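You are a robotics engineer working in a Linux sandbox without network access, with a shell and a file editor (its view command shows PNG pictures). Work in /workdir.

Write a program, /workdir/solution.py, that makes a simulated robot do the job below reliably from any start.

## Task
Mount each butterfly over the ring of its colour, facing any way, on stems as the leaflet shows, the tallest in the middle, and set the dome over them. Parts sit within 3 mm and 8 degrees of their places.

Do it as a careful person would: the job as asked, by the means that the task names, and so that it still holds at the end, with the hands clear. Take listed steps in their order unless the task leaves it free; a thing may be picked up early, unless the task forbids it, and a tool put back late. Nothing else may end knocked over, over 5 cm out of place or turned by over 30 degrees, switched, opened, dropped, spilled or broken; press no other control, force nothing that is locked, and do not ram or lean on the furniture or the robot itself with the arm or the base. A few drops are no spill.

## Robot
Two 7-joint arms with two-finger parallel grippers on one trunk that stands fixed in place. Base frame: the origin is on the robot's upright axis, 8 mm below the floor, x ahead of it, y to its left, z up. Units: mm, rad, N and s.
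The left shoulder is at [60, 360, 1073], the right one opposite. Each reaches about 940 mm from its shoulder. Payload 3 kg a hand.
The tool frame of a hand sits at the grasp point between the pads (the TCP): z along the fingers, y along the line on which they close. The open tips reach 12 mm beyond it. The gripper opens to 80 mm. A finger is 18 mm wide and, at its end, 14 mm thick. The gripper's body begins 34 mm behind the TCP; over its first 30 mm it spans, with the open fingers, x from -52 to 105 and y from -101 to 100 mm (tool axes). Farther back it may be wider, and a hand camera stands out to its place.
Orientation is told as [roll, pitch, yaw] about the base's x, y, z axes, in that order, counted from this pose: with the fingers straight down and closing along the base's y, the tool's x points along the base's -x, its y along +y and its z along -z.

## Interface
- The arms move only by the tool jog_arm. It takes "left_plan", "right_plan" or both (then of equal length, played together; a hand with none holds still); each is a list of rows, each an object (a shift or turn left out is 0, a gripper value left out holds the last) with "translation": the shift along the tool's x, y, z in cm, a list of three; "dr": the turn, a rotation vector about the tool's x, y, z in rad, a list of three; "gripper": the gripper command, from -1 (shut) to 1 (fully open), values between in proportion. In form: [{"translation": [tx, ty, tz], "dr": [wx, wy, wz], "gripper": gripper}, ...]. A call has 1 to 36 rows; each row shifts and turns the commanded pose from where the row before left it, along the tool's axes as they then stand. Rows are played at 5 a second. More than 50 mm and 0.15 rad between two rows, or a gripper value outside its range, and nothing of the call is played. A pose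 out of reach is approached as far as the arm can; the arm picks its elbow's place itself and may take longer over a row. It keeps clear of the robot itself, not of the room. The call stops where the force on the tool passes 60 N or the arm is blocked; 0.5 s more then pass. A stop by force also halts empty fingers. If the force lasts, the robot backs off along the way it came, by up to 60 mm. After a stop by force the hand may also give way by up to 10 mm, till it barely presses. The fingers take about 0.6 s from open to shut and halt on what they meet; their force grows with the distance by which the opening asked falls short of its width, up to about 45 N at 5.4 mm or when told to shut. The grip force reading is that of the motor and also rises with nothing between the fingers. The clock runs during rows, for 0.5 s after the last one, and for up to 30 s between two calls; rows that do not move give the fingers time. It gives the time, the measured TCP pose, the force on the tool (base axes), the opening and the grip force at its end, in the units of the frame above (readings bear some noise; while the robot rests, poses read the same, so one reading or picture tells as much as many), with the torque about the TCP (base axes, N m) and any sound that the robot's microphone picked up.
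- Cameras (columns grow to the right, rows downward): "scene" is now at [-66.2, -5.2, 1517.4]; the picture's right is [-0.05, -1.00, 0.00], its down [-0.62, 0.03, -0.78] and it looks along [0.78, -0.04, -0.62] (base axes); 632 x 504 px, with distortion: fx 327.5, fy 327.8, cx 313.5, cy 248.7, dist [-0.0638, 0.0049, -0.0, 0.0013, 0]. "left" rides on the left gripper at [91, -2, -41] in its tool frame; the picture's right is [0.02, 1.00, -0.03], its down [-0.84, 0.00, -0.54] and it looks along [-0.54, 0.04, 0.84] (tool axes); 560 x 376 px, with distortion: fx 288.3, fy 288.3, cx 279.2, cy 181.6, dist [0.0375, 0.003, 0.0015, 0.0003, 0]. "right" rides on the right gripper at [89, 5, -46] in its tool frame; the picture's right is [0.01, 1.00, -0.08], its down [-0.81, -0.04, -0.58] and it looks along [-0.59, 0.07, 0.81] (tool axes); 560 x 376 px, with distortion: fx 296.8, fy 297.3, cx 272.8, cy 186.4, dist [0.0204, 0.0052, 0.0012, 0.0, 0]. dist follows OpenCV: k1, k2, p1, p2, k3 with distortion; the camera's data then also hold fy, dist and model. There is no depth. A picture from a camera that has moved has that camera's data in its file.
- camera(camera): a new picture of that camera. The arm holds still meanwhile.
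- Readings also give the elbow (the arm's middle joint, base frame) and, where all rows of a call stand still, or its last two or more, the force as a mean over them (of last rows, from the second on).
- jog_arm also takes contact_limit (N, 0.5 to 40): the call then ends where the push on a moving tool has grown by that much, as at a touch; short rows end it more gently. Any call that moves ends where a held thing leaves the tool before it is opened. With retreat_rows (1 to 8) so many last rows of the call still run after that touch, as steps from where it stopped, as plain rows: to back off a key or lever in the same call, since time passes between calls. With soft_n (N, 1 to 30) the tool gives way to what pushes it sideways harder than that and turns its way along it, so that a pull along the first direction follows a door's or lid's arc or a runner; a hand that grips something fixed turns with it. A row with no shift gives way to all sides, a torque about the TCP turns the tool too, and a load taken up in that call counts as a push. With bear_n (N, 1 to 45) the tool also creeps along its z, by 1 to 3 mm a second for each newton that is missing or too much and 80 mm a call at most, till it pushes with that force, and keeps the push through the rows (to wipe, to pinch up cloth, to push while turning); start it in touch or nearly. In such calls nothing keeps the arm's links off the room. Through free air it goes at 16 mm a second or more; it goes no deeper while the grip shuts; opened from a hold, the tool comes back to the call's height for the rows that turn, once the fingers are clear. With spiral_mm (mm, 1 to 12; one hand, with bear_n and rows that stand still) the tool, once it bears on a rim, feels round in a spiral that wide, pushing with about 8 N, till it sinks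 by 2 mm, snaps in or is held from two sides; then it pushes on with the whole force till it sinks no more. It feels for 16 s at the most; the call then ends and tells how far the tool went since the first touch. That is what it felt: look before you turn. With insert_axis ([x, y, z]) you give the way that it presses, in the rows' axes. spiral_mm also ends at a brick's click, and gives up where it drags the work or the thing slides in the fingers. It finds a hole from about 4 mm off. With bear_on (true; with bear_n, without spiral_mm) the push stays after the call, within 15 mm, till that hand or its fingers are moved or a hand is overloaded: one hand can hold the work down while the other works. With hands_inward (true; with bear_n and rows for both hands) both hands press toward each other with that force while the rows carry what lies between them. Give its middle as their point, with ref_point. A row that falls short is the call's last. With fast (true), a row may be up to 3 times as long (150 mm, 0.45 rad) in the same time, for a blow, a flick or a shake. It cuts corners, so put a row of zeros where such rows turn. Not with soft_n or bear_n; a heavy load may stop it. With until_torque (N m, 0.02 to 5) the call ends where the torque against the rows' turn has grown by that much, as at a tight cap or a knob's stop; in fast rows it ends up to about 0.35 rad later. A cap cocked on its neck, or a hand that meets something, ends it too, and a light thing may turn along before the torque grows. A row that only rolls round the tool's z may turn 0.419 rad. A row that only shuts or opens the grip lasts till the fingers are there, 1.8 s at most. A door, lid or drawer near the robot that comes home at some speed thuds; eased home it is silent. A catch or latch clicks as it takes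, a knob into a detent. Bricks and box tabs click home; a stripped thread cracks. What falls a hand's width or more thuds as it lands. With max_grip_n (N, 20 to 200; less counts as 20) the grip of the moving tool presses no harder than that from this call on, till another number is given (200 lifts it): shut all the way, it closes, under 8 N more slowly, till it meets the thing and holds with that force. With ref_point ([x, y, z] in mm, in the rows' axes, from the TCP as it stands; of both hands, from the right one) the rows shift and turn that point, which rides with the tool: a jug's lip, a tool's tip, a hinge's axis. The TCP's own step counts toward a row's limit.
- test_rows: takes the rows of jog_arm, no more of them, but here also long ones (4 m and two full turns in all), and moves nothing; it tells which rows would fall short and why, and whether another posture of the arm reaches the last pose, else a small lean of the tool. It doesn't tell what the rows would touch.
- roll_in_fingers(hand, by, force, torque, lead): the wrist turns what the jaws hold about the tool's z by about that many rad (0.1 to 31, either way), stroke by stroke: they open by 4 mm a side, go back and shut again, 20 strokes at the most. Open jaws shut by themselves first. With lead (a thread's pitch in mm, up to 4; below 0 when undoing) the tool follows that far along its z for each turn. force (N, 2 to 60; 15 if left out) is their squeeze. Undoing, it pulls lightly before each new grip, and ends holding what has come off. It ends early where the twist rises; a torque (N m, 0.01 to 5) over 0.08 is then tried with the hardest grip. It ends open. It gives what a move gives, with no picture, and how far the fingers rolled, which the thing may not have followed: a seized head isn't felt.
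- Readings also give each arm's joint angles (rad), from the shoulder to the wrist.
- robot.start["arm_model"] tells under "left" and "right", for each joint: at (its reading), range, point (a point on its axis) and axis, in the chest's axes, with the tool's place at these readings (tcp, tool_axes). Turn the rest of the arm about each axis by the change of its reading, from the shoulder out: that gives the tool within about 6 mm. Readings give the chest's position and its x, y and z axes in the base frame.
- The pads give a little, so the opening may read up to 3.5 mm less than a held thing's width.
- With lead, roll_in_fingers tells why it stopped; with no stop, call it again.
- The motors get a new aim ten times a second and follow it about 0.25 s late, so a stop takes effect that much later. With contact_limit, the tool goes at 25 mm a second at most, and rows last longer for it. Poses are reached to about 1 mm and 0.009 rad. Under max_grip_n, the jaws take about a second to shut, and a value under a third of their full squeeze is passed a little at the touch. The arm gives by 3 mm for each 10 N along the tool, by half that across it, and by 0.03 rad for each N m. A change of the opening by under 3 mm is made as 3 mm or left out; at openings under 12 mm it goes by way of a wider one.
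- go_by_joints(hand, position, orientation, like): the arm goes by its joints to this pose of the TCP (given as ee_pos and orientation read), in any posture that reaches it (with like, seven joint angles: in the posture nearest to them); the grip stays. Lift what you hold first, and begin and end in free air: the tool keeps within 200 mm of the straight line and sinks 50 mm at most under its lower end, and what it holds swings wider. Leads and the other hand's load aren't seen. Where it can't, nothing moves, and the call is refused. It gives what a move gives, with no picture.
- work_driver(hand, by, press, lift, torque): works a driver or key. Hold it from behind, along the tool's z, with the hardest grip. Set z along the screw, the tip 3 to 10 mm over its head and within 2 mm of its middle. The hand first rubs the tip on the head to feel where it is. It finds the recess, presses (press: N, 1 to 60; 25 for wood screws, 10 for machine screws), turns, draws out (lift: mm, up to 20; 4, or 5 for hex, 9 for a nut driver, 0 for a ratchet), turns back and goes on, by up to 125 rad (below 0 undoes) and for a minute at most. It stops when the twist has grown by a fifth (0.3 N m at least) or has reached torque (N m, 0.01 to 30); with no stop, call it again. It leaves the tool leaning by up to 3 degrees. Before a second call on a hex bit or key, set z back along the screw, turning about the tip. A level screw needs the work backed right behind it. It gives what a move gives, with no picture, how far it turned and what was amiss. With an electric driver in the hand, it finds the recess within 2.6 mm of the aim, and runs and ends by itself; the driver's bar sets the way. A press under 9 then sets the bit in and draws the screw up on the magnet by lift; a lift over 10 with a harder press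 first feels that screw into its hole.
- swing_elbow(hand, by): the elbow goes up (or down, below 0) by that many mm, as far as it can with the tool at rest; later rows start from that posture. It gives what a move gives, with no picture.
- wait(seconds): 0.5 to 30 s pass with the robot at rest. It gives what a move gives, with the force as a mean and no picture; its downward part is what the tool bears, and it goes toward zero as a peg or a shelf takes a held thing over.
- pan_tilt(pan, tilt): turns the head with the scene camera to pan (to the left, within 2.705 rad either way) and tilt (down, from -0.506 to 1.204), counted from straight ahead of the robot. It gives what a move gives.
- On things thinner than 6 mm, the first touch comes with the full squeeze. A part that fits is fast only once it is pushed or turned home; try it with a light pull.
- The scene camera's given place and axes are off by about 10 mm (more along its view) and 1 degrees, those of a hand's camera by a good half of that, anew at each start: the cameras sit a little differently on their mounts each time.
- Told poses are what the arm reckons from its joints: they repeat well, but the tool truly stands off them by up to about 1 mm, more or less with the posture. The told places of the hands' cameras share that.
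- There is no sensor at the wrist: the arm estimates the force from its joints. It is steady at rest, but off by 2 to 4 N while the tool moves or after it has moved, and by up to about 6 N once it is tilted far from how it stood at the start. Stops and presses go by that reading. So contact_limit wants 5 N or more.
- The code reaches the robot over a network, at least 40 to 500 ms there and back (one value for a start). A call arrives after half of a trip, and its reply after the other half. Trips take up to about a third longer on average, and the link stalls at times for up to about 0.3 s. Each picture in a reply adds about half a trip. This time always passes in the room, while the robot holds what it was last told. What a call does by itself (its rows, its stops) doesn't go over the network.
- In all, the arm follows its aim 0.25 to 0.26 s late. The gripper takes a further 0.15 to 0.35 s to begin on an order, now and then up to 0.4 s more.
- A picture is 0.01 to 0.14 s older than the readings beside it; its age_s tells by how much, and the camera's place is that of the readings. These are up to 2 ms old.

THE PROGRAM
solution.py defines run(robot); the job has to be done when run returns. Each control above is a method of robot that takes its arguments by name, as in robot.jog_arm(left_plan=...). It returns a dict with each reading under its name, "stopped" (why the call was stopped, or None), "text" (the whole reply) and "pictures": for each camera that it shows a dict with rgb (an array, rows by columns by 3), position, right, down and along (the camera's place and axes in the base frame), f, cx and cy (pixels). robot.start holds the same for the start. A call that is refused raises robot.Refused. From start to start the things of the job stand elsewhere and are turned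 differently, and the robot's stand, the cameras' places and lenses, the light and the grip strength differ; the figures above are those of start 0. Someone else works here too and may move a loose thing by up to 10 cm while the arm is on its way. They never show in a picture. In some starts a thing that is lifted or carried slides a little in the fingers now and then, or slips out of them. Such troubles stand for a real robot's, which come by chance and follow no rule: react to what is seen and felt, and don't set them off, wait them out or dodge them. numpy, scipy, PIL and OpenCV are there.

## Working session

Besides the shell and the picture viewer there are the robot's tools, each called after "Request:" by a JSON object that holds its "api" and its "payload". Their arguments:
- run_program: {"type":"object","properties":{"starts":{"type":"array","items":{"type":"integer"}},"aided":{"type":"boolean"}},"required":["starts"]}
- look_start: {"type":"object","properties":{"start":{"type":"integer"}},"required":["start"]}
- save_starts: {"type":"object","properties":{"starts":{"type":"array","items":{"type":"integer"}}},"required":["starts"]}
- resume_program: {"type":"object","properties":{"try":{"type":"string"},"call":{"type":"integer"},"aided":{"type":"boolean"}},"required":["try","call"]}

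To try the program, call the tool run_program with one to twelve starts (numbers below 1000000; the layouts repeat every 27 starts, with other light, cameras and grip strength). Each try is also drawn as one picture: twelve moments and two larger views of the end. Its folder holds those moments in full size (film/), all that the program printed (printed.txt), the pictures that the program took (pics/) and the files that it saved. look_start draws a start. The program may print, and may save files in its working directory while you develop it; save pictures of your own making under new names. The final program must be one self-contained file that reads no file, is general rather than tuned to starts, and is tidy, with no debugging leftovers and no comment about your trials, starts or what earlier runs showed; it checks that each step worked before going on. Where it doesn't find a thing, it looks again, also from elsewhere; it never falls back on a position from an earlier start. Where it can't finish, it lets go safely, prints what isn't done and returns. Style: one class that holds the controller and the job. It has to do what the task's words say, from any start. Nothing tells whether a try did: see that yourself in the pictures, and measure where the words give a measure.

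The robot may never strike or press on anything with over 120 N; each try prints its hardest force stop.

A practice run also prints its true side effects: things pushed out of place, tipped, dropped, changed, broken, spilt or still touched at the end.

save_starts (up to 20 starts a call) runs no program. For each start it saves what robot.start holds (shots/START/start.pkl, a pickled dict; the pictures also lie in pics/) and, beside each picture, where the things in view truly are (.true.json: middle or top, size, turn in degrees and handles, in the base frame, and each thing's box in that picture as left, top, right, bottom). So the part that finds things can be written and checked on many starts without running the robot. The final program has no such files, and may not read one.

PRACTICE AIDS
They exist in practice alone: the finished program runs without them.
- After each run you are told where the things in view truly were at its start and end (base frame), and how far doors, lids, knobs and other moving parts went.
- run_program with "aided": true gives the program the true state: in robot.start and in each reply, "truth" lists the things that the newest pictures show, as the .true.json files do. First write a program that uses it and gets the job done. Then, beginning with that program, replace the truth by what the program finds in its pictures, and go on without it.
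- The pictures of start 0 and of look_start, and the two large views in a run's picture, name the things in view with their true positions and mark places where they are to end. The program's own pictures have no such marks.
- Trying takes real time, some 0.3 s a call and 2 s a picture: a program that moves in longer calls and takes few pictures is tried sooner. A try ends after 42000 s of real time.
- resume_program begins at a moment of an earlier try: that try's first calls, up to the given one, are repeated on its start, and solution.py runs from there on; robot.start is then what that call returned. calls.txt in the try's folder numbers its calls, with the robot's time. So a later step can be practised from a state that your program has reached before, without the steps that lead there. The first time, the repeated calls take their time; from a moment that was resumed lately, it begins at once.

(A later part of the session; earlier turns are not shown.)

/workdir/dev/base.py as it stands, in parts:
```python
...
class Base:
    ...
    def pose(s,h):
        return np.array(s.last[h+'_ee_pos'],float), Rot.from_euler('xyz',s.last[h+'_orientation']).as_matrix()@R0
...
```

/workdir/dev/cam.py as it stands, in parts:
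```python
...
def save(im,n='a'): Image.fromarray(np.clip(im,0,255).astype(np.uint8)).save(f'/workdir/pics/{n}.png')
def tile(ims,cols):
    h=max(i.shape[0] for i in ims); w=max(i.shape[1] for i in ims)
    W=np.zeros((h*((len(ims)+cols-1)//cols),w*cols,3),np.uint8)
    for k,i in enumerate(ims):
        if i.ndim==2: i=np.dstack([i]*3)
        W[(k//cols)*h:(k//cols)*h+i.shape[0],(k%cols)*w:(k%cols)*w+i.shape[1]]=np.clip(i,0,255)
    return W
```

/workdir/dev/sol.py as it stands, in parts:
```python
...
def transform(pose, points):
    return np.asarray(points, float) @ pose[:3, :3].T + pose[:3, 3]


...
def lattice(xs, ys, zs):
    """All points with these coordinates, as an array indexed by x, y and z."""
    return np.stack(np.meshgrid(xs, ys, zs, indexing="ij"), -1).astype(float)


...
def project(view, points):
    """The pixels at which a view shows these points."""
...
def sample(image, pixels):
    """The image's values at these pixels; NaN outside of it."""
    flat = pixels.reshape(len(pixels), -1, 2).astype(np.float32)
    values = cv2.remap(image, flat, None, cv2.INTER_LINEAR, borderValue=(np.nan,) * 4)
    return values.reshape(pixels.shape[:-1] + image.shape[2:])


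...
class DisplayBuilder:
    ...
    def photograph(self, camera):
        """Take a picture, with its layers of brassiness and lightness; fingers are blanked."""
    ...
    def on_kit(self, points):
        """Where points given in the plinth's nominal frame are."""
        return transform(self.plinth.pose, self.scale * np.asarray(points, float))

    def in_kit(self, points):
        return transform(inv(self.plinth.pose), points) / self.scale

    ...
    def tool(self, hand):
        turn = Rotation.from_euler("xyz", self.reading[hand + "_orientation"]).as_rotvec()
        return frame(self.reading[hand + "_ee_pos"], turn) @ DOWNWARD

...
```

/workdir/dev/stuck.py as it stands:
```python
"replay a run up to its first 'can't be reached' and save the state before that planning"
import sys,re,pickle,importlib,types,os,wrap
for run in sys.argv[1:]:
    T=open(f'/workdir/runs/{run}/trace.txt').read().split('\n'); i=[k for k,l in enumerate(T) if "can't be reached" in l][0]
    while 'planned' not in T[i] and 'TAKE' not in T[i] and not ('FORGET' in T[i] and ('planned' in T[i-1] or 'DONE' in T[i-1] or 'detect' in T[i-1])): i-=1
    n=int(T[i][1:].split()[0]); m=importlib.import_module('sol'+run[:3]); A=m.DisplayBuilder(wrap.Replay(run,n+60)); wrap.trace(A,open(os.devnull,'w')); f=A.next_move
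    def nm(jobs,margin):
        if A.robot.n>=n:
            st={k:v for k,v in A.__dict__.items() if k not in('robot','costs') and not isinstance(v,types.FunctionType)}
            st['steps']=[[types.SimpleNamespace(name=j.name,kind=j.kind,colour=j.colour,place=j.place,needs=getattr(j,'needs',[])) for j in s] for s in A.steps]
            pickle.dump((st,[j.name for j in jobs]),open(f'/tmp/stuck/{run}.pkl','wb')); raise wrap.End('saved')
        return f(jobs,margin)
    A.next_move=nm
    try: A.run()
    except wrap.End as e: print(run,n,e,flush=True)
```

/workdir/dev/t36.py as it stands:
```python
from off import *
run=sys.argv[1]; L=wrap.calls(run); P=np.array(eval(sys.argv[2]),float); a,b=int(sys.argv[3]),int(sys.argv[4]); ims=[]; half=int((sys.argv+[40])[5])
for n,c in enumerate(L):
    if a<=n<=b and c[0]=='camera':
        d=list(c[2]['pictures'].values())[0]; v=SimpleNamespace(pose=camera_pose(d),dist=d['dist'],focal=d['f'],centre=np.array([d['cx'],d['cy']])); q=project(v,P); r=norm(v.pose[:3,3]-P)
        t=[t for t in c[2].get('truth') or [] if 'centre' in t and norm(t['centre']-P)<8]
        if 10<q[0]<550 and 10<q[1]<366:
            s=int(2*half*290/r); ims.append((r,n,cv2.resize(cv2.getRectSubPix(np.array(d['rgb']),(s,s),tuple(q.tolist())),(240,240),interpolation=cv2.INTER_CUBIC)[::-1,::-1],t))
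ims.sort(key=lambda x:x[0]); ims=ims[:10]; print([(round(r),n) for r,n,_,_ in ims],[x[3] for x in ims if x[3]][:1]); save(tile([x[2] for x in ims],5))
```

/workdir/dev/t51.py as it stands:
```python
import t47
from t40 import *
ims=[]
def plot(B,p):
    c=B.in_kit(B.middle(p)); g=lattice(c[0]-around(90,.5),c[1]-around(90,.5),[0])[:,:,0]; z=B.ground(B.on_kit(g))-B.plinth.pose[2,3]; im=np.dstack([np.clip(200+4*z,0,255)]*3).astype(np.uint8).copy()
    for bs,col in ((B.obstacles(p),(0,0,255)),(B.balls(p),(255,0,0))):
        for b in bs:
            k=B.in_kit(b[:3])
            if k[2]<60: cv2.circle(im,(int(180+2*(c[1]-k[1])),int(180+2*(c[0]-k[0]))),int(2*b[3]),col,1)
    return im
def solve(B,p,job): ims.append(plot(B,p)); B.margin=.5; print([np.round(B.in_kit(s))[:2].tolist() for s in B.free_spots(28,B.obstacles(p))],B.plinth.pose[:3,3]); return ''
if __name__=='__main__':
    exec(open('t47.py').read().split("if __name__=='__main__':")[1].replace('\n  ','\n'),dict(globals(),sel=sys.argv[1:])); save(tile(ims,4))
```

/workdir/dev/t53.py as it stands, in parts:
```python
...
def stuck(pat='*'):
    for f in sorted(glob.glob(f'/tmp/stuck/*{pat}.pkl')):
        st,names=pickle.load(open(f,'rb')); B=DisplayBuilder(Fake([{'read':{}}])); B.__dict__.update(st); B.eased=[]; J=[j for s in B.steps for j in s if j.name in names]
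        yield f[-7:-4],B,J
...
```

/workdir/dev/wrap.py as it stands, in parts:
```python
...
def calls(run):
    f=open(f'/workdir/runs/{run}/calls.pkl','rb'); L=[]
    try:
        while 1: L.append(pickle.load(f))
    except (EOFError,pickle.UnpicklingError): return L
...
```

```bash
cd /workdir/runs; grep -v -E "fit|slide|TRUE|inhand" 034_start212/trace.txt | sed -n 25,100p | cut -c1-240; cat 034_start212/printed.txt
```

```text
[103 233]   DONE tall stem of the blue ring
[103 233] TAKE short  left  cost 1.2 [(-15, -40), (-15, -90)] [-122.9 -184.5  -21.3]
[111 255]   held w 10.1
[116 266]   lower [ 0.   0.9 -0.3] [-1.9, -0.5, 2.2]
[120 271]   DONE short stem of the white ring
[120 271] planned 30
[120 271] TAKE short  right RELAY cost 16.9 [(-20, -9), (-20, -40)] [ 175.5 -250.2  -27.7]
[127 308]   play right [-2.8  0.4 -4.5  0.  -0.3 -0.3] None 16.6 [-2.6, 1.8, 5.1]
[128 310]   play right [-2.2 -0.1 -8.3  0.1  0.2  0.2] stopped in row 3 (right hand): the force on the tool changed by as much as  16.6 [-0.3, 1.6, 0.4]
[130 314]   FORGET short [ 177.6 -250.3  -27.7]
[130 314] !! take RuntimeError("the fingers didn't close on the short part")
[139 331] detect 1 short 4 (60,) 
[161 399] detect 1 short 14 (28,) s[-77, -7, -1]L:65
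[161 399] TAKE short  left RELAY cost 1.3 [(-15, -9), (-15, -10)] [-76.7  -6.9  -1.2]
[165 436]   FORGET short [-77.6  -8.7  -1.2]
[165 436] !! close_in RuntimeError("the short part isn't where it was seen")
[174 453] detect 1 short 4 (60,) s[-45, -18, 6]L:65
[174 453] TAKE short  left RELAY cost 2.2 [(42, -187), (-15, 0)] [-44.9 -18.5   6.3]
[179 498]   FORGET short [-43.7 -17.4   2.1]
[179 498] !! close_in RuntimeError("the short part isn't where it was seen")
[188 521] detect 1 short 4 (60,) s[-46, 65, 5]L:82
[188 521] TAKE short  left RELAY cost 6.1 [(63, -159), (-20, 0)] [-46.   64.9   4.8]
[193 566]   FORGET short [-39.9  63.8  -0.2]
[193 566] !! close_in RuntimeError("the short part isn't where it was seen")
[203 590] detect 1 short 4 (60,) s[-34, 72, 2]L:90
[203 590] TAKE short  left RELAY cost 4.6 [(45, -169), (-40, 0)] [-33.6  72.5   2.3]
[208 635]   FORGET short [-27.6  75.1   2.6]
[208 635] !! close_in RuntimeError("the short part isn't where it was seen")
[217 659] detect 1 short 4 (60,) s[13, 78, 4]L:76
[217 659] TAKE short  right RELAY cost 5.5 [(62, 159), (-25, 0)] [12.7 77.7  4.2]
[223 709]   FORGET short [14.8 80.4 -2.4]
[223 709] !! close_in RuntimeError("the short part isn't where it was seen")
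[233 736] detect 1 short 4 (60,) 
[255 818] detect 1 short 14 (28,) s[178, -250, -28]L:160
[255 818] planned 20
[255 818] TAKE short  right RELAY cost 14.2 [(-20, -10), (-20, 0)] [ 178.1 -250.2  -27.6]
[261 861]   play right [-2.3  0.1 -5.1 -0.   0.1 -0.1] stopped in row 4 (right hand): the force on the tool changed by as much as  23.0 [0.3, 0.4, -0.7]
[262 863]   held w 9.7
[265 872]   lower [-0.2  0.1  0. ] [0.6, 2.5, -0.9]
[268 878] TAKE short  right  cost 3.9 [(-40, 0), (50, 170)] [-63.5 121.2 -15.9]
[274 889]   play right [-1.9  0.1 -2.6  0.   0.1  0.2] stopped in row 7 (right hand): the force on the tool changed by as much as  23.0 [0.4, 1.8, -1.3]
[275 890]   held w 10.1
[280 904]   lower [-0.3 -0.2  2. ] [0.4, 2.7, 0.4]
[284 910] !! mount RuntimeError("the short stem of the orange ring isn't plainly seen in its place")
[290 928] TAKE butterfly white left  cost 2.3 [(15, 71), (15, 80)] [ -69.1 -148.   -13.6]
[296 942]   held w 31.0
[301 952]   lower [0.9 0.  0.4] [-2.8, -1.1, 1.7]
[305 958]   DONE white butterfly
[305 958] TAKE butterfly orange right  cost 1.7 [(-5, 75), (-5, 20)] [ -69.  -226.6  -13.6]
[313 979]   held w 31.0
[318 990]   lower [ 0.6 -0.3  1.3] [1.3, -0.1, 0.2]
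[322 995]   DONE orange butterfly
[322 995] TAKE butterfly yellow right  cost 5.8 [(-20, 84), (-20, -10)] [ -69.1 -383.2  -13.5]
[328 1007]   held w 30.6
[333 1020]   lower [0.4 0.3 1.1] [0.2, 1.7, -0.5]
[336 1023]   DONE yellow butterfly
[336 1023] TAKE butterfly red right  cost 2.0 [(-10, 66), (-10, 60)] [   4.5 -344.1  -13.7]
[343 1037]   held w 31.0
[348 1048]   lower [ 0.2 -0.3  1.4] [-0.2, 0.1, -0.1]
[352 1053]   DONE red butterfly
[352 1053] TAKE butterfly purple right  cost 2.2 [(-10, 86), (-10, 30)] [ -69.  -305.   -13.6]
[358 1065]   held w 31.0
[363 1076]   lower [0.4 0.5 1.1] [-1.0, 0.0, -1.7]
[367 1082]   DONE purple butterfly
[367 1082] TAKE butterfly green right  cost 4.1 [(30, 90), (30, 190)] [   4.5 -265.8  -13.7]
[373 1094]   held w 30.6
[378 1107]   lower [ 0.4 -0.4  1. ] [-1.4, 1.1, -0.3]
[382 1112]   DONE green butterfly
[382 1112] TAKE butterfly blue right  cost 2.4 [(-15, 93), (-15, 50)] [   4.4 -187.7  -13.7]
[388 1126]   held w 30.6
[393 1137]   lower [0.3 0.4 1. ] [-0.5, -0.3, -0.9]
[397 1142]   DONE blue butterfly
[403 1160] TAKE dome  left  cost 1.0 [(-26, 1), (-30, 0)] [ 69.5 306.4 -24.7]
[409 1173]   held w 23.8
[416 1189]   lower [ 0.2 -0.9  0.5] [-1.8, -1.5, -3.0]
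[420 1194]   DONE dome
Trouble: the fingers didn't close on the short part
Trouble: the short part isn't where it was seen
Trouble: the short part isn't where it was seen
Trouble: the short part isn't where it was seen
Trouble: the short part isn't where it was seen
Trouble: the short part isn't where it was seen
Trouble: the short stem of the orange ring isn't plainly seen in its place
The display is complete.
real 1800 calls 421
```

```bash
cd /workdir/dev; python t36.py 035_start239 949,-237,819 0 400 70
```

```text
Traceback (most recent call last):
  File "/workdir/dev/t36.py", line 4, in <module>
    if a<=n<=b and c[0]=='camera':
                   ~^^^
KeyError: 0
```

```bash
cd /workdir/dev; python t36.py 035_start239 949,-237,819 1 400 90
```

```text
[(236, 40), (250, 38), (263, 70), (266, 85), (276, 68), (288, 304), (289, 83), (308, 240), (318, 53), (330, 138)] [[{'name': 'short brass stem', 'centre': [949.0, -237.0, 819.0], 'size': [11.0, 11.0, 36.0], 'yaw': -77.0, 'tilt': 90, 'foot_top_z': [812.0, 825.0]}]]
```

View /workdir/pics/a.png

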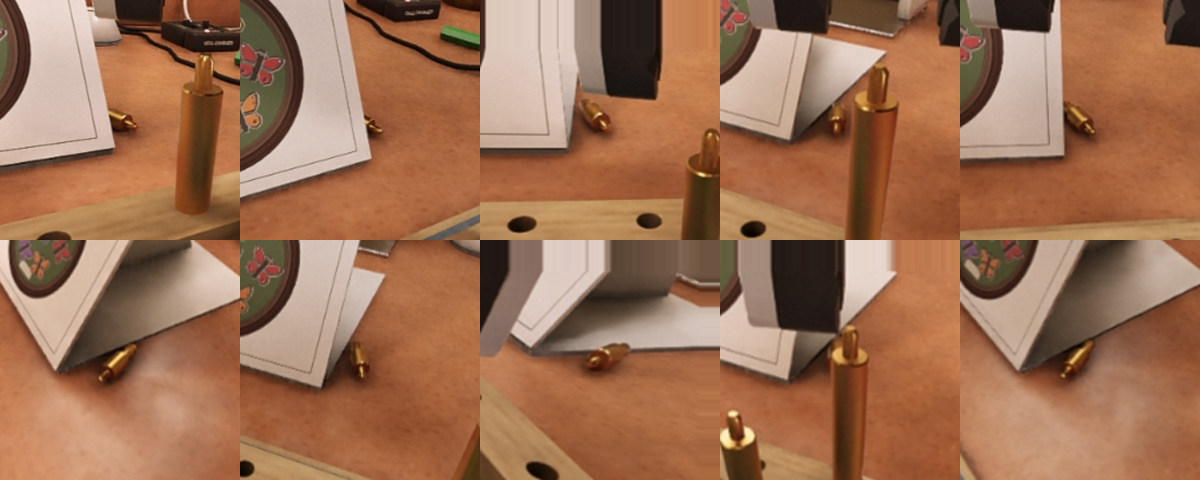

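```bash
cd /workdir/dev; cat t53.py; cat t47.py; ls /tmp/stuck; (PYTHONPATH=. python stuck.py 035_start230 & PYTHONPATH=. python stuck.py 035_start239; wait)
```

```text
from t51 import *
def stuck(pat='*'):
    for f in sorted(glob.glob(f'/tmp/stuck/*{pat}.pkl')):
        st,names=pickle.load(open(f,'rb')); B=DisplayBuilder(Fake([{'read':{}}])); B.__dict__.update(st); B.eased=[]; J=[j for s in B.steps for j in s if j.name in names]
        yield f[-7:-4],B,J
if __name__=='__main__':
    for n,B,J in stuck():
        for p in B.loose_parts(*J):
            if p.pose[2,2]<.99: ims.append(cv2.resize(plot(B,p),(300,300),interpolation=cv2.INTER_AREA)); print(n,p.kind,B.in_kit(B.middle(p)).round(),p.pose[:3,2],B.plinth.pose[:2,3].round())
    save(tile(ims,4))
from t40 import *
sel=sys.argv[1:]
def solve(B,p,job):
    t0=time.time(); o=''
    for _ in range(6):
        m=B.any_move([job])
        if not m: o+=' NONE'; break
        ln=lambda t:round(np.degrees(np.arctan2(t[2,0],-t[2,2])))
        o+=f" {'D' if m.job else 'R'}{m.cost:.0f}{'!' if B.margin<0 else '~' if B.margin<1 else ''}({ln(m.pick)},{ln(m.motion@m.pick)})"
        if m.job: break
        m.part.pose=m.motion@m.part.pose; o+=f"{m.hold.split()[-1][0]}{'' if m.part is p else 'N'}t{np.degrees(np.arccos(np.clip(p.pose[2,2],-1,1))):.0f}"
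    return f'{round(time.time()-t0)}s'+o
if __name__=='__main__':
  for i,(name,B,V,T,new) in enumerate(drops()):
    if name not in sel and str(i%2) not in sel: continue
    n,P=pickle.load(open('/tmp/d/'+name.replace('/','_'),'rb')); B.reading=B.robot.start
    for t in new[:1]:
        C=[p for p in P[n:] if p.kind==t['kind'] and norm(centre(B,p)-t['centre'])<5]
        if not C: continue
        p=C[0]; jobs=[j for s in B.steps for j in s]; p.colour=B.lost.colour; k=[i for i,j in enumerate(jobs) if B.suits(p,j)][-1]
        B.parts=P[:n]+[p]
        for j in jobs[:k]:
            L=[q for q in B.loose_parts(j) if q is not p]
            if L: B.forget(L[0])
            B.parts.append(SimpleNamespace(kind=j.kind,colour=j.colour,pose=B.goal(j)))
        for q in B.loose_parts(jobs[k]):
            if q is not p: B.forget(q)
        at=B.in_kit(B.middle(p)).round().astype(int).tolist(); o=solve(B,p,jobs[k])
        if len(o.split())>2 or 'NONE' in o or '!' in o: print(name,p.kind[0],t['tilt'],at,o,flush=True)
029_start181.pkl
029_start186.pkl
030_start187.pkl
030_start188.pkl
030_start190.pkl
030_start191.pkl
030_start193.pkl
031_start198.pklTraceback (most recent call last):
  File "/workdir/dev/stuck.py", line 6, in <module>
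    n=int(T[i][1:].split()[0]); m=importlib.import_module('sol'+run[:3]); A=m.DisplayBuilder(wrap.Replay(run,n+60)); wrap.trace(A,open(os.devnull,'w')); f=A.next_move
                                  ~~~~~~~~~~~~~~~~~~~~~~~^^^^^^^^^^^^^^^
    return _bootstrap._gcd_import(name[level:], package, level)
           ~~~~~~~~~~~~~~~~~~~~~~^^^^^^^^^^^^^^^^^^^^^^^^^^^^^^
  File "<frozen importlib._bootstrap>", line 1395, in _gcd_import
  File "<frozen importlib._bootstrap>", line 1360, in _find_and_load
  File "<frozen importlib._bootstrap>", line 1331, in _find_and_load_unlocked
  File "<frozen importlib._bootstrap>", line 935, in _load_unlocked
  File "<frozen importlib._bootstrap_external>", line 1023, in exec_module
  File "<frozen importlib._bootstrap>", line 488, in _call_with_frames_removed
  File "/workdir/dev/sol035.py", line 12, in <module>
    import cv2
ModuleNotFoundError: No module named 'cv2'
Traceback (most recent call last):
  File "/workdir/dev/stuck.py", line 6, in <module>
    n=int(T[i][1:].split()[0]); m=importlib.import_module('sol'+run[:3]); A=m.DisplayBuilder(wrap.Replay(run,n+60)); wrap.trace(A,open(os.devnull,'w')); f=A.next_move
                                  ~~~~~~~~~~~~~~~~~~~~~~~^^^^^^^^^^^^^^^
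  File "/workdir/dev/sol035.py", line 12, in <module>
    import cv2
ModuleNotFoundError: No module named 'cv2'
```

```bash
cd /workdir; cat src/c_see.py src/d_find.py
```

```text
    # ---- Seeing -------------------------------------------------------------------------------

    def photograph(self, camera):
        """Take a picture, with its layers of brassiness and lightness; fingers are blanked."""
        picture = self.robot.camera(camera=camera)["pictures"][camera]
        view = SimpleNamespace(
            camera=camera, rgb=np.asarray(picture["rgb"], np.float32), shift=np.zeros(3),
            told=camera_pose(picture),
            focal=np.array([picture["f"], picture.get("fy", picture["f"])]),
            centre=np.array([picture["cx"], picture["cy"]]), dist=picture.get("dist", [0] * 5))
        self.place_camera(view)
        red, green, blue = np.moveaxis(view.rgb, -1, 0)
        layers = [0.43 * np.log(np.sqrt((red + 12) * (green + 12)) / (blue + 12)),
                  np.log(view.rgb.max(-1) + 40), (green - red) / (green + red + 20)]
        view.layers = cv2.GaussianBlur(np.dstack(layers), (0, 0), 0.8)
        if camera in HANDS:
            blank = np.zeros(red.shape, np.uint8)
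            half = self.reading[camera + "_width"] / 2
            for side, (thick, back, front) in product((1, -1), ((15, -14, 13), (27, -34, -13))):
                corners = lattice((-11, 11), (side * (half - 1), side * (half + thick)),
                                  (back, front)).reshape(-1, 3)
                pixels = project(view, transform(self.tool(camera), corners))
                cv2.fillConvexPoly(blank, cv2.convexHull(pixels.astype(np.int32)), 1)
            view.layers[blank > 0] = np.nan
        return view

    def place_camera(self, view):
        view.pose = frame(view.shift) @ view.told @ frame(*self.mounts[view.camera].reshape(2, 3))

    def balls(self, thing):
        """Spheres (x, y, z, radius) that fill a thing where it is."""
        balls = self.scale * BALLS[thing.kind]
        return np.column_stack([transform(thing.pose, balls[:, :3]), balls[:, 3]])

    def middle(self, thing):
        return self.balls(thing)[:, :3].mean(0)

    def outline(self, thing, view):
        """The edges of a thing that a view should show, leaving out those that parts cover."""
        eye = view.pose[:3, 3]
        own_eye = transform(inv(thing.pose), eye) / self.scale
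        rows = [PAINTED[thing.kind]] if thing.kind in PAINTED else []
        if thing.kind == "butterfly" and thing.pose[2, 2] < 0.98:
            rows = [fallen_edges(own_eye)]
        elif thing.kind in TURNED:
            foot = transform(thing.pose, -TENON * UP)
            seated = foot[2] < self.ground(foot) - TENON / 2
            sections = [section for section in TURNED[thing.kind] if section[1] >= 0 or not seated]
            rows.append(turned_edges(sections, own_eye))
        rows = np.vstack(rows)
        points, kinds = transform(thing.pose, self.scale * rows[:, :3]), rows[:, 9].astype(int)
        pixels = project(view, points)
        shown = np.isfinite(sample(view.layers, pixels)[:, 0])
        rays, ranges = unit(points - eye), norm(points - eye, axis=1)
        for other in self.parts:
            if other is not thing and other.kind != "dome":
                balls = self.balls(other)
                depth = rays @ (balls[:, :3] - eye).T
                crossed = ((balls[:, :3] - eye) ** 2).sum(1) - depth ** 2 < (balls[:, 3] + 1) ** 2
                alike = (kinds == BRASS_EDGE)[:, None]
                shown &= ~(crossed & (alike | (depth < ranges[:, None]))).any(1)
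        slopes = (project(view, points[:, None] + 0.1 * np.eye(3)) - pixels[:, None]) / 0.1
        along, outward = (np.einsum("ni,nij->nj", rows[:, k:k + 3] @ thing.pose[:3, :3].T, slopes)
                          for k in (3, 6))
        normals = unit(along[:, ::-1] * (1, -1))
        normals *= np.sign((normals * outward).sum(1))[:, None]
        return SimpleNamespace(points=points[shown], kinds=kinds[shown], pixels=pixels[shown],
                               normals=normals[shown], count=shown.sum(), total=len(rows),
                               slopes=np.einsum("nij,nj->ni", slopes, normals)[shown])

    def likeness(self, things, views, shifts=np.zeros((1, 3)), gap=1.5):
        """For each shift, the evidence (above 0: for) that the views show the things there."""
        score = np.zeros(len(shifts))
        for thing, view in product(things, views):
            line = self.outline(thing, view)
            if line.count:
                pixels = project(view, line.points + shifts[:, None])
                answer = np.clip(edge_answer(view, pixels, line.normals, line.kinds, gap), -0.5, 1)
                score += np.nansum(answer - 0.4, axis=1)
        return score

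    def slide(self, thing, views, shifts, gap=2.0):
        """Move a thing by whichever shift suits the views best, and give that likeness."""
        shifts = shifts.reshape(-1, 3)
        scores = self.likeness([thing], views, shifts, gap)
        thing.pose = frame(shifts[scores.argmax()]) @ thing.pose
        return scores.max()

    def choose(self, thing, views, poses, shifts=np.zeros(3), gap=2.0):
        """Give a thing whichever pose and shift suit the views best; x is the way it leans."""
        tried = []
        for thing.pose in poses:
            lean = frame(turn=np.arctan2(thing.pose[1, 2], thing.pose[0, 2]) * UP)
            tried.append((self.slide(thing, views, transform(lean, shifts), gap), thing.pose))
        score, thing.pose = max(tried, key=lambda pair: pair[0])
        return score

    def edge_offsets(self, thing, view, span):
        """A thing's outline, with how far outward (px) and how plainly each edge is seen."""
        line = self.outline(thing, view)
        line.offsets = line.weights = np.zeros(line.count)
        if line.count:
            steps = around(span + 0.5, 0.5)
            pixels = line.pixels + steps[:, None, None] * line.normals
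            answer = np.nan_to_num(edge_answer(view, pixels, line.normals, line.kinds, 1.25))
            before, middle, after = answer[:-2], answer[1:-1], answer[2:]
            peaks = np.where((middle >= before) & (middle > after), np.maximum(middle, 0), 0)
            best = (np.sqrt(peaks) * np.exp(-0.5 * (steps[1:-1, None] / span) ** 2)).argmax(0)
            at = (best, np.arange(line.count))
            bend = np.maximum(2 * middle[at] - before[at] - after[at], 1e-6)
            line.offsets = steps[best + 1] + np.clip((after[at] - before[at]) / bend, -1, 1) / 4
            line.weights = np.clip(1.5 * peaks[at] - 0.3, 0, 1)
        return line

    def fit(self, thing, views, freedom, pivot=None, spans=(4, 3, 2, 2)):
        """Fit a thing's pose to its edges, and give the share of them that then agree.

        freedom tells how far it may be off along and about the axes of the pivot.
        """
        pivot = thing.pose if pivot is None else pivot
        start, state = inv(pivot) @ thing.pose, np.zeros(7)
        for span in spans:
            lines = [self.edge_offsets(thing, view, span) for view in views]
            rows = np.vstack([np.column_stack([motion_rows(line, pivot), line.kinds != BRASS_LINE])
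                              for line in lines])
            step, agreed = robust_step(rows, lines, state, np.append(freedom, 0.5))
            state[:6] += step[:6]
            thing.pose = pivot @ frame(state[:3], state[3:6]) @ start
        return agreed

    def calibrate(self, marks, views):
        """Fit the marks, the kit's scale and the cameras' seats on the hands to all views."""
        sizes = [6] * (len(HANDS) + len(marks)) + [3] * len(views) + [1, len(HANDS)]
        slots = np.split(np.arange(sum(sizes)), np.cumsum(sizes)[:-1])
        mark_slots, view_slots = slots[2:2 + len(marks)], slots[2 + len(marks):-2]
        freedom = np.concatenate([(6, 6, 8, 0.015, 0.015, 0.015) * len(HANDS),
                                  (20, 20, 20, 0, 0, 0.3) * len(marks), [0.3] * 3 * len(views),
                                  [0.05], [0.5] * len(HANDS)])
        for span in (4, 3, 2):
            lines, blocks = [], []
            for (mark, mark_slot), (view, view_slot) in product(zip(marks, mark_slots),
                                                                zip(views, view_slots)):
                line, hand = self.edge_offsets(mark, view, span), HANDS.index(view.camera)
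                block = np.zeros((line.count, len(freedom)))
                block[:, slots[hand]] = -motion_rows(line, view.pose)
                block[:, mark_slot] = motion_rows(line, mark.pose)
                block[:, view_slot] = -line.slopes
                block[:, slots[-2][0]] = (line.slopes * (line.points - mark.pose[:3, 3])).sum(1)
                block[:, slots[-1][hand]] = 1
                lines.append(line)
                blocks.append(block)
            state = np.concatenate([*(self.mounts[hand] for hand in HANDS), [0] * 6 * len(marks),
                                    *(view.shift for view in views), [0] * (1 + len(HANDS))])
            step, agreed = robust_step(np.vstack(blocks), lines, state, freedom)
            self.scale *= 1 + step[slots[-2][0]]
            for hand, slot in zip(HANDS, slots):
                self.mounts[hand] += step[slot]
            for mark, slot in zip(marks, mark_slots):
                mark.pose = mark.pose @ frame(*step[slot].reshape(2, 3))
            for view, slot in zip(views, view_slots):
                view.shift += step[slot]
                self.place_camera(view)
        return agreed

    def align(self, view, marks):
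        """Shift a view's camera till the known marks lie where it shows them."""
        shifts = lattice(around(16, 1.6), around(16, 1.6), around(9, 9)).reshape(-1, 3)
        shifts = shifts @ view.pose[:3, :3].T
        scores = self.likeness(marks, [view], shifts, 2.0)
        if scores.max() > 10:
            view.shift -= shifts[scores.argmax()]
            self.place_camera(view)
        return scores.max() > 10

    # ---- Finding the kit ----------------------------------------------------------------------

    def on_kit(self, points):
        """Where points given in the plinth's nominal frame are."""
        return transform(self.plinth.pose, self.scale * np.asarray(points, float))

    def in_kit(self, points):
        return transform(inv(self.plinth.pose), points) / self.scale

    def inset(self, top, points):
        """How far the points are within the borders of a level top."""
        x, y, _ = np.moveaxis(self.in_kit(points), -1, 0)
        return np.minimum(np.minimum(x - top[0], top[1] - x), np.minimum(y - top[2], top[3] - y))

    def over(self, top, points, margin=0):
        return self.inset(top, points) > -margin

    def ground(self, points, margin=0):
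        """The height of the desk, tray, rack or plinth under the points."""
        height = DESK[4]
        for top in (TRAY, RACK):
            height = np.where(self.over(top, points, margin), top[4], height)
        radius = norm(self.in_kit(points)[..., :2], axis=-1) - margin
        height = np.select([radius < DOME_RADIUS - 3, radius < PLINTH_RADIUS], [0, -DOME_STEP],
                           height)
        return self.plinth.pose[2, 3] + self.scale * height

    def views_of(self, point, views, most=5):
        """The nearest views that show a point."""
        showing = [view for view in views
                   if np.isfinite(sample(view.layers, project(view, point[None]))).all()]
        return sorted(showing, key=lambda view: norm(view.pose[:3, 3] - point))[:most]

    def uncovered(self, view):
        """A view's layers with the known stems and butterflies blanked."""
        layers = view.layers.copy()
        for balls in (self.balls(part) for part in self.parts if part.kind != "dome"):
            depths = np.maximum(transform(inv(view.pose), balls[:, :3])[:, 2], 50)
            for pixel, radius in zip(project(view, balls[:, :3]).astype(int).tolist(),
                                     (balls[:, 3] + 1) * view.focal[0] / depths):
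                cv2.circle(layers, pixel, round(radius), (np.nan,) * 3, -1)
        return layers

    def spots(self, kind, fallen, views):
        """The places where the views best agree on something like a part of this kind."""
        heights, count, _ = SEARCHES[kind, fallen]
        count *= 3 if self.steps else 1
        pictures = [(view, self.uncovered(view)) for view in views]
        floor = self.on_kit(lattice(np.arange(-150, 260, 2), np.arange(-600, 460, 2), [0])[:, :, 0])
        floor[..., 2] = self.ground(floor) - TENON * (self.over(RACK, floor) & (not fallen))
        size, found = round(GRIPS[kind][0]), []
        axes = compass(16)[:8] if fallen and kind in TURNED else [UP]
        for grid, axis in product((floor + self.scale * z * UP for z in heights), axes):
            if kind == "butterfly":
                cue = pooled(views, [wing_cue(*seen, grid, fallen) for seen in pictures], grid)
                cue = cv2.GaussianBlur(cue, (0, 0), 3.5) - 0.8 * cv2.GaussianBlur(cue, (0, 0), 9)
            else:
                cues = [bar_cue(*seen, grid, axis, size / 2) for seen in pictures]
                cue = cv2.GaussianBlur(pooled(views, cues, grid), (0, 0), 0.8)
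            peaks = (cue == maximum_filter(cue, size // 2)) & (cue > 0.01)
            found += zip(cue[peaks], grid[peaks])
        spots = []
        for _, spot in sorted(found, key=lambda peak: -peak[0]):
            if len(spots) < count and all(norm((spot - other)[:2]) > size / 2 for other in spots):
                spots.append(spot)
        return spots

    def grounded(self, kind, attitude):
        """The pose at an attitude in which a part rests on the ground at the origin."""
        pose = frame(-attitude[:3, 3]) @ attitude
        balls = self.balls(SimpleNamespace(kind=kind, pose=pose))
        foot = (-self.scale * TENON * (kind in STEM_LENGTHS) if pose[2, 2] > 0.99
                else min(balls[:, 2] - balls[:, 3]) + 2 * (kind == "butterfly"))
        return frame(-np.append(balls[:, :2].mean(0), foot)) @ pose

    def guesses(self, kind, fallen, spot):
        """For each way in which a loose part may rest at a spot, the poses that it may have."""
        if kind == "dome":
            return [[frame(spot - KNOB * self.scale * UP)]]
        grounds = [frame((*spot[:2], z)) for z in set(self.ground(spot + 6 * compass(4)))]
        if fallen:
            falls = FALLS[kind] if self.steps else FALLS[kind][:1]
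            return [turned(ground) @ self.grounded(kind, frame(turn=fall))
                    for ground, fall in product(grounds, falls)]
        if kind == "butterfly":
            return [turned(raised(*pair)) for pair in product(grounds, (0, PEG_HEIGHT))]
        ways = [[raised(ground, self.scale * TENON)] for ground in grounds]
        for ground in grounds:
            if abs(self.in_kit(ground[:3, 3])[2] - RACK[4]) < 0.3:
                cocked = turned(ground) @ frame((-1, 0, TENON / 2), (0, 0.3, 0))
                ways += [[ground], cocked] if self.steps else [[ground]]
        return ways

    def is_taken(self, part):
        """Whether wood, another of its sort or, for a stem, other brass is in a part's place."""
        points = self.balls(part)[:, :3]
        if np.mean(points[:, 2] < self.ground(points, 2) - 2) > 0.7:
            return True
        rivals = [self.middle(other) for other in self.parts
                  if GRIPS[other.kind][0] == GRIPS[part.kind][0]]
        if part.kind in STEM_LENGTHS:
            rivals.extend(self.on_kit(self.pegs))
            for dome in (other for other in self.parts if other.kind == "dome"):
                rivals.extend(transform(dome.pose, self.scale * (DOME_RADIUS - 3) * compass(90)))
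        return any(norm((rival - self.middle(part))[:2]) < 10 for rival in rivals)

    def radius(self, part):
        """How far a part is from the plinth's axis."""
        return norm(self.in_kit(self.middle(part))[:2])

    def credit(self, part, views):
        """The evidence for a part; less where others pass for one, or one was given up before."""
        middle, score = self.middle(part), self.likeness([part], views)[0]
        doubts = sum(kind == part.kind and norm(place - middle) < 8
                     for kind, place in self.forgotten)
        doubts += 2 * (not self.over(CLUTTER_FREE, middle, 35))
        if part.kind in STEM_LENGTHS and part.pose[2, 2] < 0.99:
            # A strip of wood passes for a lying stem, but it goes on beyond the stem's ends.
            beyond = np.outer((1, -1), (STEM_LENGTHS[part.kind] + 15) * part.pose[:3, 2])
            score -= np.maximum(self.likeness([part], views, beyond), 0).mean()
            doubts += 1.5 * (self.radius(part) < PLINTH_RADIUS)
        elif part.kind in STEM_LENGTHS:
            # A stem in the rack passes for a shorter one that stands on top of it.
            doubts += self.in_kit(part.pose[:3, 3])[2] > RACK[4] + TENON - 1
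        leaning = 0.01 < abs(part.pose[2, 2]) < 0.99
        return score * 0.9 ** leaning * 0.75 ** doubts

    def hopefuls(self, kinds, views, attitudes):
        """Parts of these kinds that the views may be showing, each with its nearest views."""
        places = [(kind, fallen, spot, poses)
                  for fallen in attitudes if (kinds[0], fallen) in SEARCHES
                  for spot, kind in product(self.spots(kinds[0], fallen, views), kinds)
                  for poses in self.guesses(kind, fallen, spot)]
        places += [(job.kind, False, self.on_kit(job.place), turned(self.goal(job)))
                   for job in self.open_jobs() if job.kind in kinds]
        for kind, fallen, spot, poses in places:
            part, near = SimpleNamespace(kind=kind, colour=None), self.views_of(spot, views)
            shifts = lattice(*(around(reach, 1.5) for reach in SEARCHES[kind, fallen][2]))
            score = self.choose(part, near[:3], poses, shifts)
            if len(near) > 1 and (score > (-5 if kind in STEM_LENGTHS else -30) or kind == "dome"):
                self.settle(part, near)
                yield part, near

    def sightings(self, hopefuls, least):
        """Add the plainest hopefuls to the parts, one by one, as each explains edges of others.

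        Gives for each, by kind, the evidence and the part of all that fit there about as well.
        """
        while hopefuls:
            scores = np.array([self.credit(part, near) for part, near in hopefuls])
            part, near = hopefuls[scores.argmax()]
            middle = self.middle(part)
            # The plinth's yellow and orange rings pass for brass, so more is asked there.
            asked = max(least, 45 * (self.radius(part) < PLINTH_RADIUS))
            if scores.max() > asked and not self.is_taken(part) and self.settle(part, near) > 0.4:
                self.parts.append(part)
                rivals = [(scores[index], hopefuls[index][0]) for index in scores.argsort()
                          if scores[index] > 0.85 * scores.max()]
                yield {rival.kind: (score, rival) for score, rival in rivals
                       if rival is part or norm((self.middle(rival) - middle)[:2]) < 8}
            hopefuls = [hopeful for hopeful, score in zip(hopefuls, scores)
                        if score > least / 2 and hopeful[0] is not part]

    def detect(self, kinds, views, least=28, attitudes=(False, True)):
        """Find the missing parts of these kinds, shared out for the most evidence in sum."""
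        known, wanted = list(self.parts), [kind for kind in self.missing() if kind in kinds]
        sightings = self.sightings(list(self.hopefuls(kinds, views, attitudes)), least)
        table = [[seen.get(kind, (0, None)) for kind in wanted] for seen in (*sightings, {})]
        pairs = linear_sum_assignment([[score for score, _ in row] for row in table], maximize=True)
        found = [table[row][column][1] for row, column in zip(*pairs)]
        self.parts = known + [part for part in found if part]

    def settle(self, part, views):
        """Fit a resting part to the views, and give the share of its edges that agree."""
        if part.kind == "dome":
            knob, rim = (SimpleNamespace(kind=kind, pose=part.pose) for kind in ("knob", "rim"))
            self.slide(knob, views, lattice(around(8, 2), around(8, 2), around(14, 2)))
            rim.pose = knob.pose
            self.slide(rim, views, lattice(around(21, 1.5), around(21, 1.5), around(6, 3)))
            top = transform(knob.pose, KNOB * self.scale * UP)
            lean = np.cross(UP, unit(top - rim.pose[:3, 3]))
            tries = [frame(top, lean + more) @ frame(-KNOB * self.scale * UP) for more in
                     lattice(around(0.06, 0.02), around(0.06, 0.02), [0]).reshape(-1, 3)]
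            self.choose(part, views, tries)
            return self.fit(part, views, (5, 5, 5, 0.1, 0.1, 0))
        fallen, winged = part.pose[2, 2] < 0.99, part.kind == "butterfly"
        leaning = fallen and (winged or abs(part.pose[2, 2]) > 0.01)
        freedom = (4, 4, 4 * (winged or leaning), 0.15 * leaning, 0.15 * leaning,
                   0.2 * (fallen or winged))
        if fallen:
            self.fit(part, views, freedom, frame(self.middle(part)))
        if fallen and not winged:
            end_for_end = frame(self.scale * STEM_LENGTHS[part.kind] * UP, (np.pi, 0, 0))
            self.choose(part, views, [part.pose, part.pose @ end_for_end],
                        lattice(around(6, 1), [0], [0]), gap=1.0)
        return self.fit(part, views, freedom, frame(self.middle(part)))

    def allow_lean(self, part, views):
        """Let a part lean any way, if that suits the views far better."""
        pose, score = part.pose, self.likeness([part], views)[0]
        for _ in range(2):
            self.fit(part, views, (4, 4, 4, 0.15, 0.15, 0.2), frame(self.middle(part)))
        if self.likeness([part], views)[0] < score + 15:
            part.pose = pose

    def find_leaflet(self, views):
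        """Find the leaflet by the pale line of its foot, to keep the hands off it."""
        xs, ys = np.arange(90, 260, 2), np.arange(-420, 360, 4)
        floor = self.on_kit(lattice(xs, ys, [DESK[4]])[:, :, 0])
        seen = np.ma.masked_invalid([sample(view.rgb + 0 * view.layers, project(view, floor))
                                     for view in views])
        paleness = np.log(np.ma.median(seen, axis=0).filled(0).min(-1) + 20)
        rise = np.clip(paleness[4:] - paleness[:-4], 0, 0.4) - 0.2
        best = (5, None)
        for row, slope in product(range(8, len(rise)), around(0.25, 0.01)):
            rows = np.clip(np.rint(row + slope * ys / 2).astype(int), 0, len(rise) - 1)
            sums = np.cumsum(rise[rows, np.arange(len(ys))])
            last = (sums - np.minimum.accumulate(sums)).argmax()
            first = sums[:last + 1].argmin()
            if sums[last] - sums[first] > best[0]:
                best = (sums[last] - sums[first], floor[rows[[first, last]] + 2, [first, last]])
        if best[1] is not None:
            self.leaflet = leaflet_balls(*best[1])
```

```bash
cd /workdir/dev; (python stuck.py 035_start230 & python stuck.py 035_start239; wait); cat t51.py | head -40
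```

```text
035_start239 128 saved
Trouble: the medium part left the fingers
035_start230 101 saved
import t47
from t40 import *
ims=[]
def plot(B,p):
    c=B.in_kit(B.middle(p)); g=lattice(c[0]-around(90,.5),c[1]-around(90,.5),[0])[:,:,0]; z=B.ground(B.on_kit(g))-B.plinth.pose[2,3]; im=np.dstack([np.clip(200+4*z,0,255)]*3).astype(np.uint8).copy()
    for bs,col in ((B.obstacles(p),(0,0,255)),(B.balls(p),(255,0,0))):
        for b in bs:
            k=B.in_kit(b[:3])
            if k[2]<60: cv2.circle(im,(int(180+2*(c[1]-k[1])),int(180+2*(c[0]-k[0]))),int(2*b[3]),col,1)
    return im
def solve(B,p,job): ims.append(plot(B,p)); B.margin=.5; print([np.round(B.in_kit(s))[:2].tolist() for s in B.free_spots(28,B.obstacles(p))],B.plinth.pose[:3,3]); return ''
if __name__=='__main__':
    exec(open('t47.py').read().split("if __name__=='__main__':")[1].replace('\n  ','\n'),dict(globals(),sel=sys.argv[1:])); save(tile(ims,4))
```

```bash
cd /workdir/dev; python t36.py 035_start230 776,-290,836 100 500 60; grep -v -E "fit|slide|TRUE|inhand" ../runs/035_start230/trace.txt | sed -n 88,125p | cut -c1-200
```

```text
[(96, 168), (133, 166), (159, 336), (177, 105), (201, 334), (204, 129), (204, 103), (205, 262), (221, 309), (235, 307)] [[{'name': 'medium brass stem', 'centre': [776.0, -290.0, 836.0], 'size': [11.0, 11.0, 60.0], 'yaw': -29.0, 'tilt': 90, 'foot_top_z': [830.0, 842.0]}]]
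[320 813]   DONE blue butterfly
[320 813] planned 23
[320 813] planned 25
[320 813] planned 28
[320 813]   FORGET medium [  47.8 -310.8  -16. ]
[328 858] detect 1 medium 4 (60,) m[48, -311, -16]L:142
[328 858] !! advance RuntimeError("the medium stem of the purple ring can't be reached")
[332 894] planned 22
[332 894] planned 23
[332 894] TAKE medium  right RELAY cost 2.1 [(20, 61), (20, 40)] [  47.6 -311.3  -16.1]
[337 935]   play right [  4.6  -0.1 -13.3   0.2  -0.3   0.1] stopped in row 9 (right hand): the force on the tool changed by as much as  14.3 [1.5, -0.6, 0.5]
[337 935] !! take RuntimeError("the fingers can't get down to the medium part")
[342 943] planned 24
[342 943] planned 25
[342 943] planned 28
[342 943]   FORGET medium [  48.2 -311.9  -16.1]
[350 988] detect 1 medium 4 (60,) 
[372 1061] detect 1 medium 14 (28,) m[116, 128, -24]L:100
[372 1061] !! advance RuntimeError("the medium stem of the purple ring can't be reached")
[376 1099] planned 21
[376 1099] planned 23
[376 1099] planned 27
[376 1099]   FORGET medium [115.6 127.7 -23.6]
[384 1142] detect 1 medium 4 (60,) m[64, 328, -20]L:67
[384 1142] !! advance RuntimeError("the medium stem of the purple ring can't be reached")
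[388 1177] planned 21
[388 1177] planned 22
[388 1177] planned 25
[388 1177]   FORGET medium [ 64.9 327.6 -20.1]
[396 1221] detect 1 medium 4 (60,) 
[418 1286] detect 1 medium 14 (28,) m[63, -267, -16]L:100
[418 1286] !! advance RuntimeError("the medium stem of the purple ring can't be reached")
[422 1324] planned 22
[422 1324] planned 24
[422 1324] planned 27
[422 1324]   FORGET medium [  62.7 -267.1  -16. ]
[430 1369] detect 1 medium 4 (60,) 
[452 1438] detect 1 medium 14 (28,) m[124, 103, -28]L:60
```

View /workdir/pics/a.png

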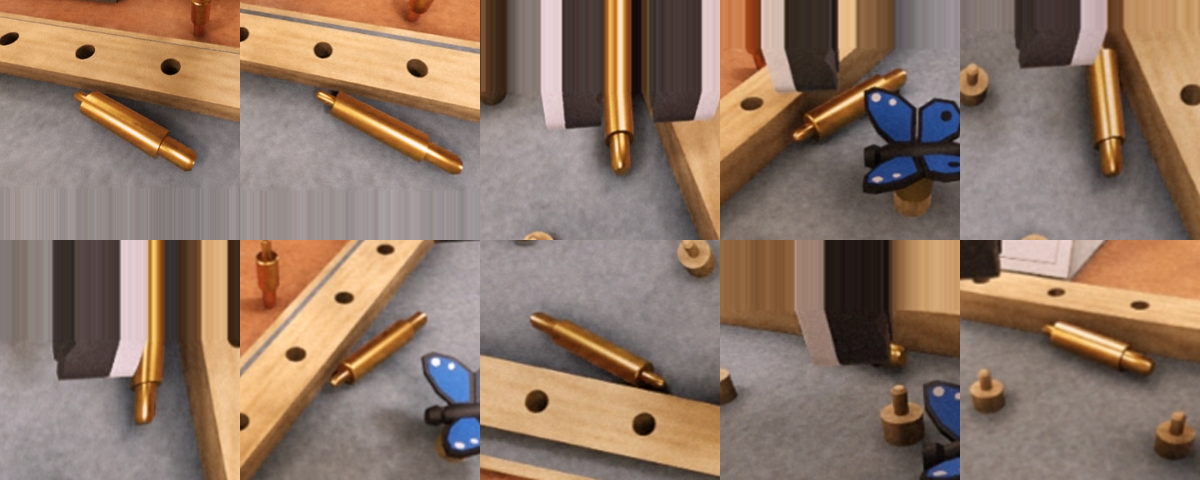

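```bash
cd /workdir/dev; cat > t64.py <<'E'
from t53 import *
import wrap
for n,B,J in stuck('230'):
    L=wrap.calls('035_start230')
    for c in (132,337):
        B.reading=L[c][2]; tool=B.tool('right'); w=B.reading['right_width']
        tips=transform(tool,lattice((-9,9),np.outer((1,-1),(w/2,w/2+14)).ravel(),[12,-14])).reshape(-1,3)
        print(c,w,B.reading['right_wrist_force']); print(B.in_kit(tips).round(1).tolist())
    p=[p for p in B.parts if p.pose[2,2]<.5][0]
    print(B.in_kit(transform(p.pose,[(0,0,-12),(0,0,0),(0,0,39),(0,0,48)])))
    print(B.pegs)
    ims=[]
    for c in (168,166,336,307,309,130,131):
        if L[c][0]!='camera': continue
        B.reading=L[c-1][2]
        class R: 
            def camera(s,camera): return L[c][2]
        B.robot=R(); v=B.photograph('right')
        for z in (-7.8,):
            g=B.on_kit(lattice(110-np.arange(0,100,.25),-260-np.arange(0,100,.25),[z])[:,:,0])
            im=np.nan_to_num(sample(v.rgb,project(v,g))).astype(np.uint8).copy()
            for x in (66,91): cv2.line(im,(0,int((110-x)*4)),(400,int((110-x)*4)),(0,255,0),1)
            ims.append(im)
    save(tile(ims,3))
E
python t64.py
```

```text
132 13.9 [1.0, -0.2, 0.0]
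[[36.9, -320.1, -12.9], [41.3, -304.1, 7.0], [23.4, -316.4, -12.9], [27.9, -300.5, 7.1], [50.2, -323.7, -13.0], [54.7, -307.8, 6.9], [63.7, -327.3, -13.1], [68.1, -311.4, 6.8], [33.3, -333.4, -1.5], [37.8, -317.5, 18.4], [19.9, -329.8, -1.4], [24.3, -313.8, 18.5], [46.7, -337.0, -1.6], [51.1, -321.1, 18.4], [60.2, -340.7, -1.6], [64.6, -324.7, 18.3]]
337 14.3 [1.5, -0.6, 0.5]
[[39.2, -317.4, -6.3], [42.2, -309.1, 18.1], [25.8, -313.6, -5.9], [28.8, -305.3, 18.5], [52.9, -321.2, -6.6], [55.9, -313.0, 17.7], [66.4, -325.0, -7.0], [69.4, -316.7, 17.4], [34.8, -333.6, -0.2], [37.8, -325.4, 24.2], [21.4, -329.9, 0.2], [24.4, -321.6, 24.5], [48.5, -337.5, -0.6], [51.5, -329.2, 23.8], [61.9, -341.3, -0.9], [64.9, -333.0, 23.4]]
[[  44.6 -322.3  -16. ]
 [  47.9 -310.8  -16. ]
 [  58.6 -273.5  -16. ]
 [  61.  -264.8  -16. ]]
[[ -68.9 -148.1  -14.1]
 [   4.7 -187.4  -14. ]
 [   4.7 -265.6  -14.1]
 [ -69.  -304.9  -14.1]
 [ -69.  -226.2  -14.1]
 [   4.7 -343.9  -14.1]
 [ -68.9 -383.   -14. ]]
```

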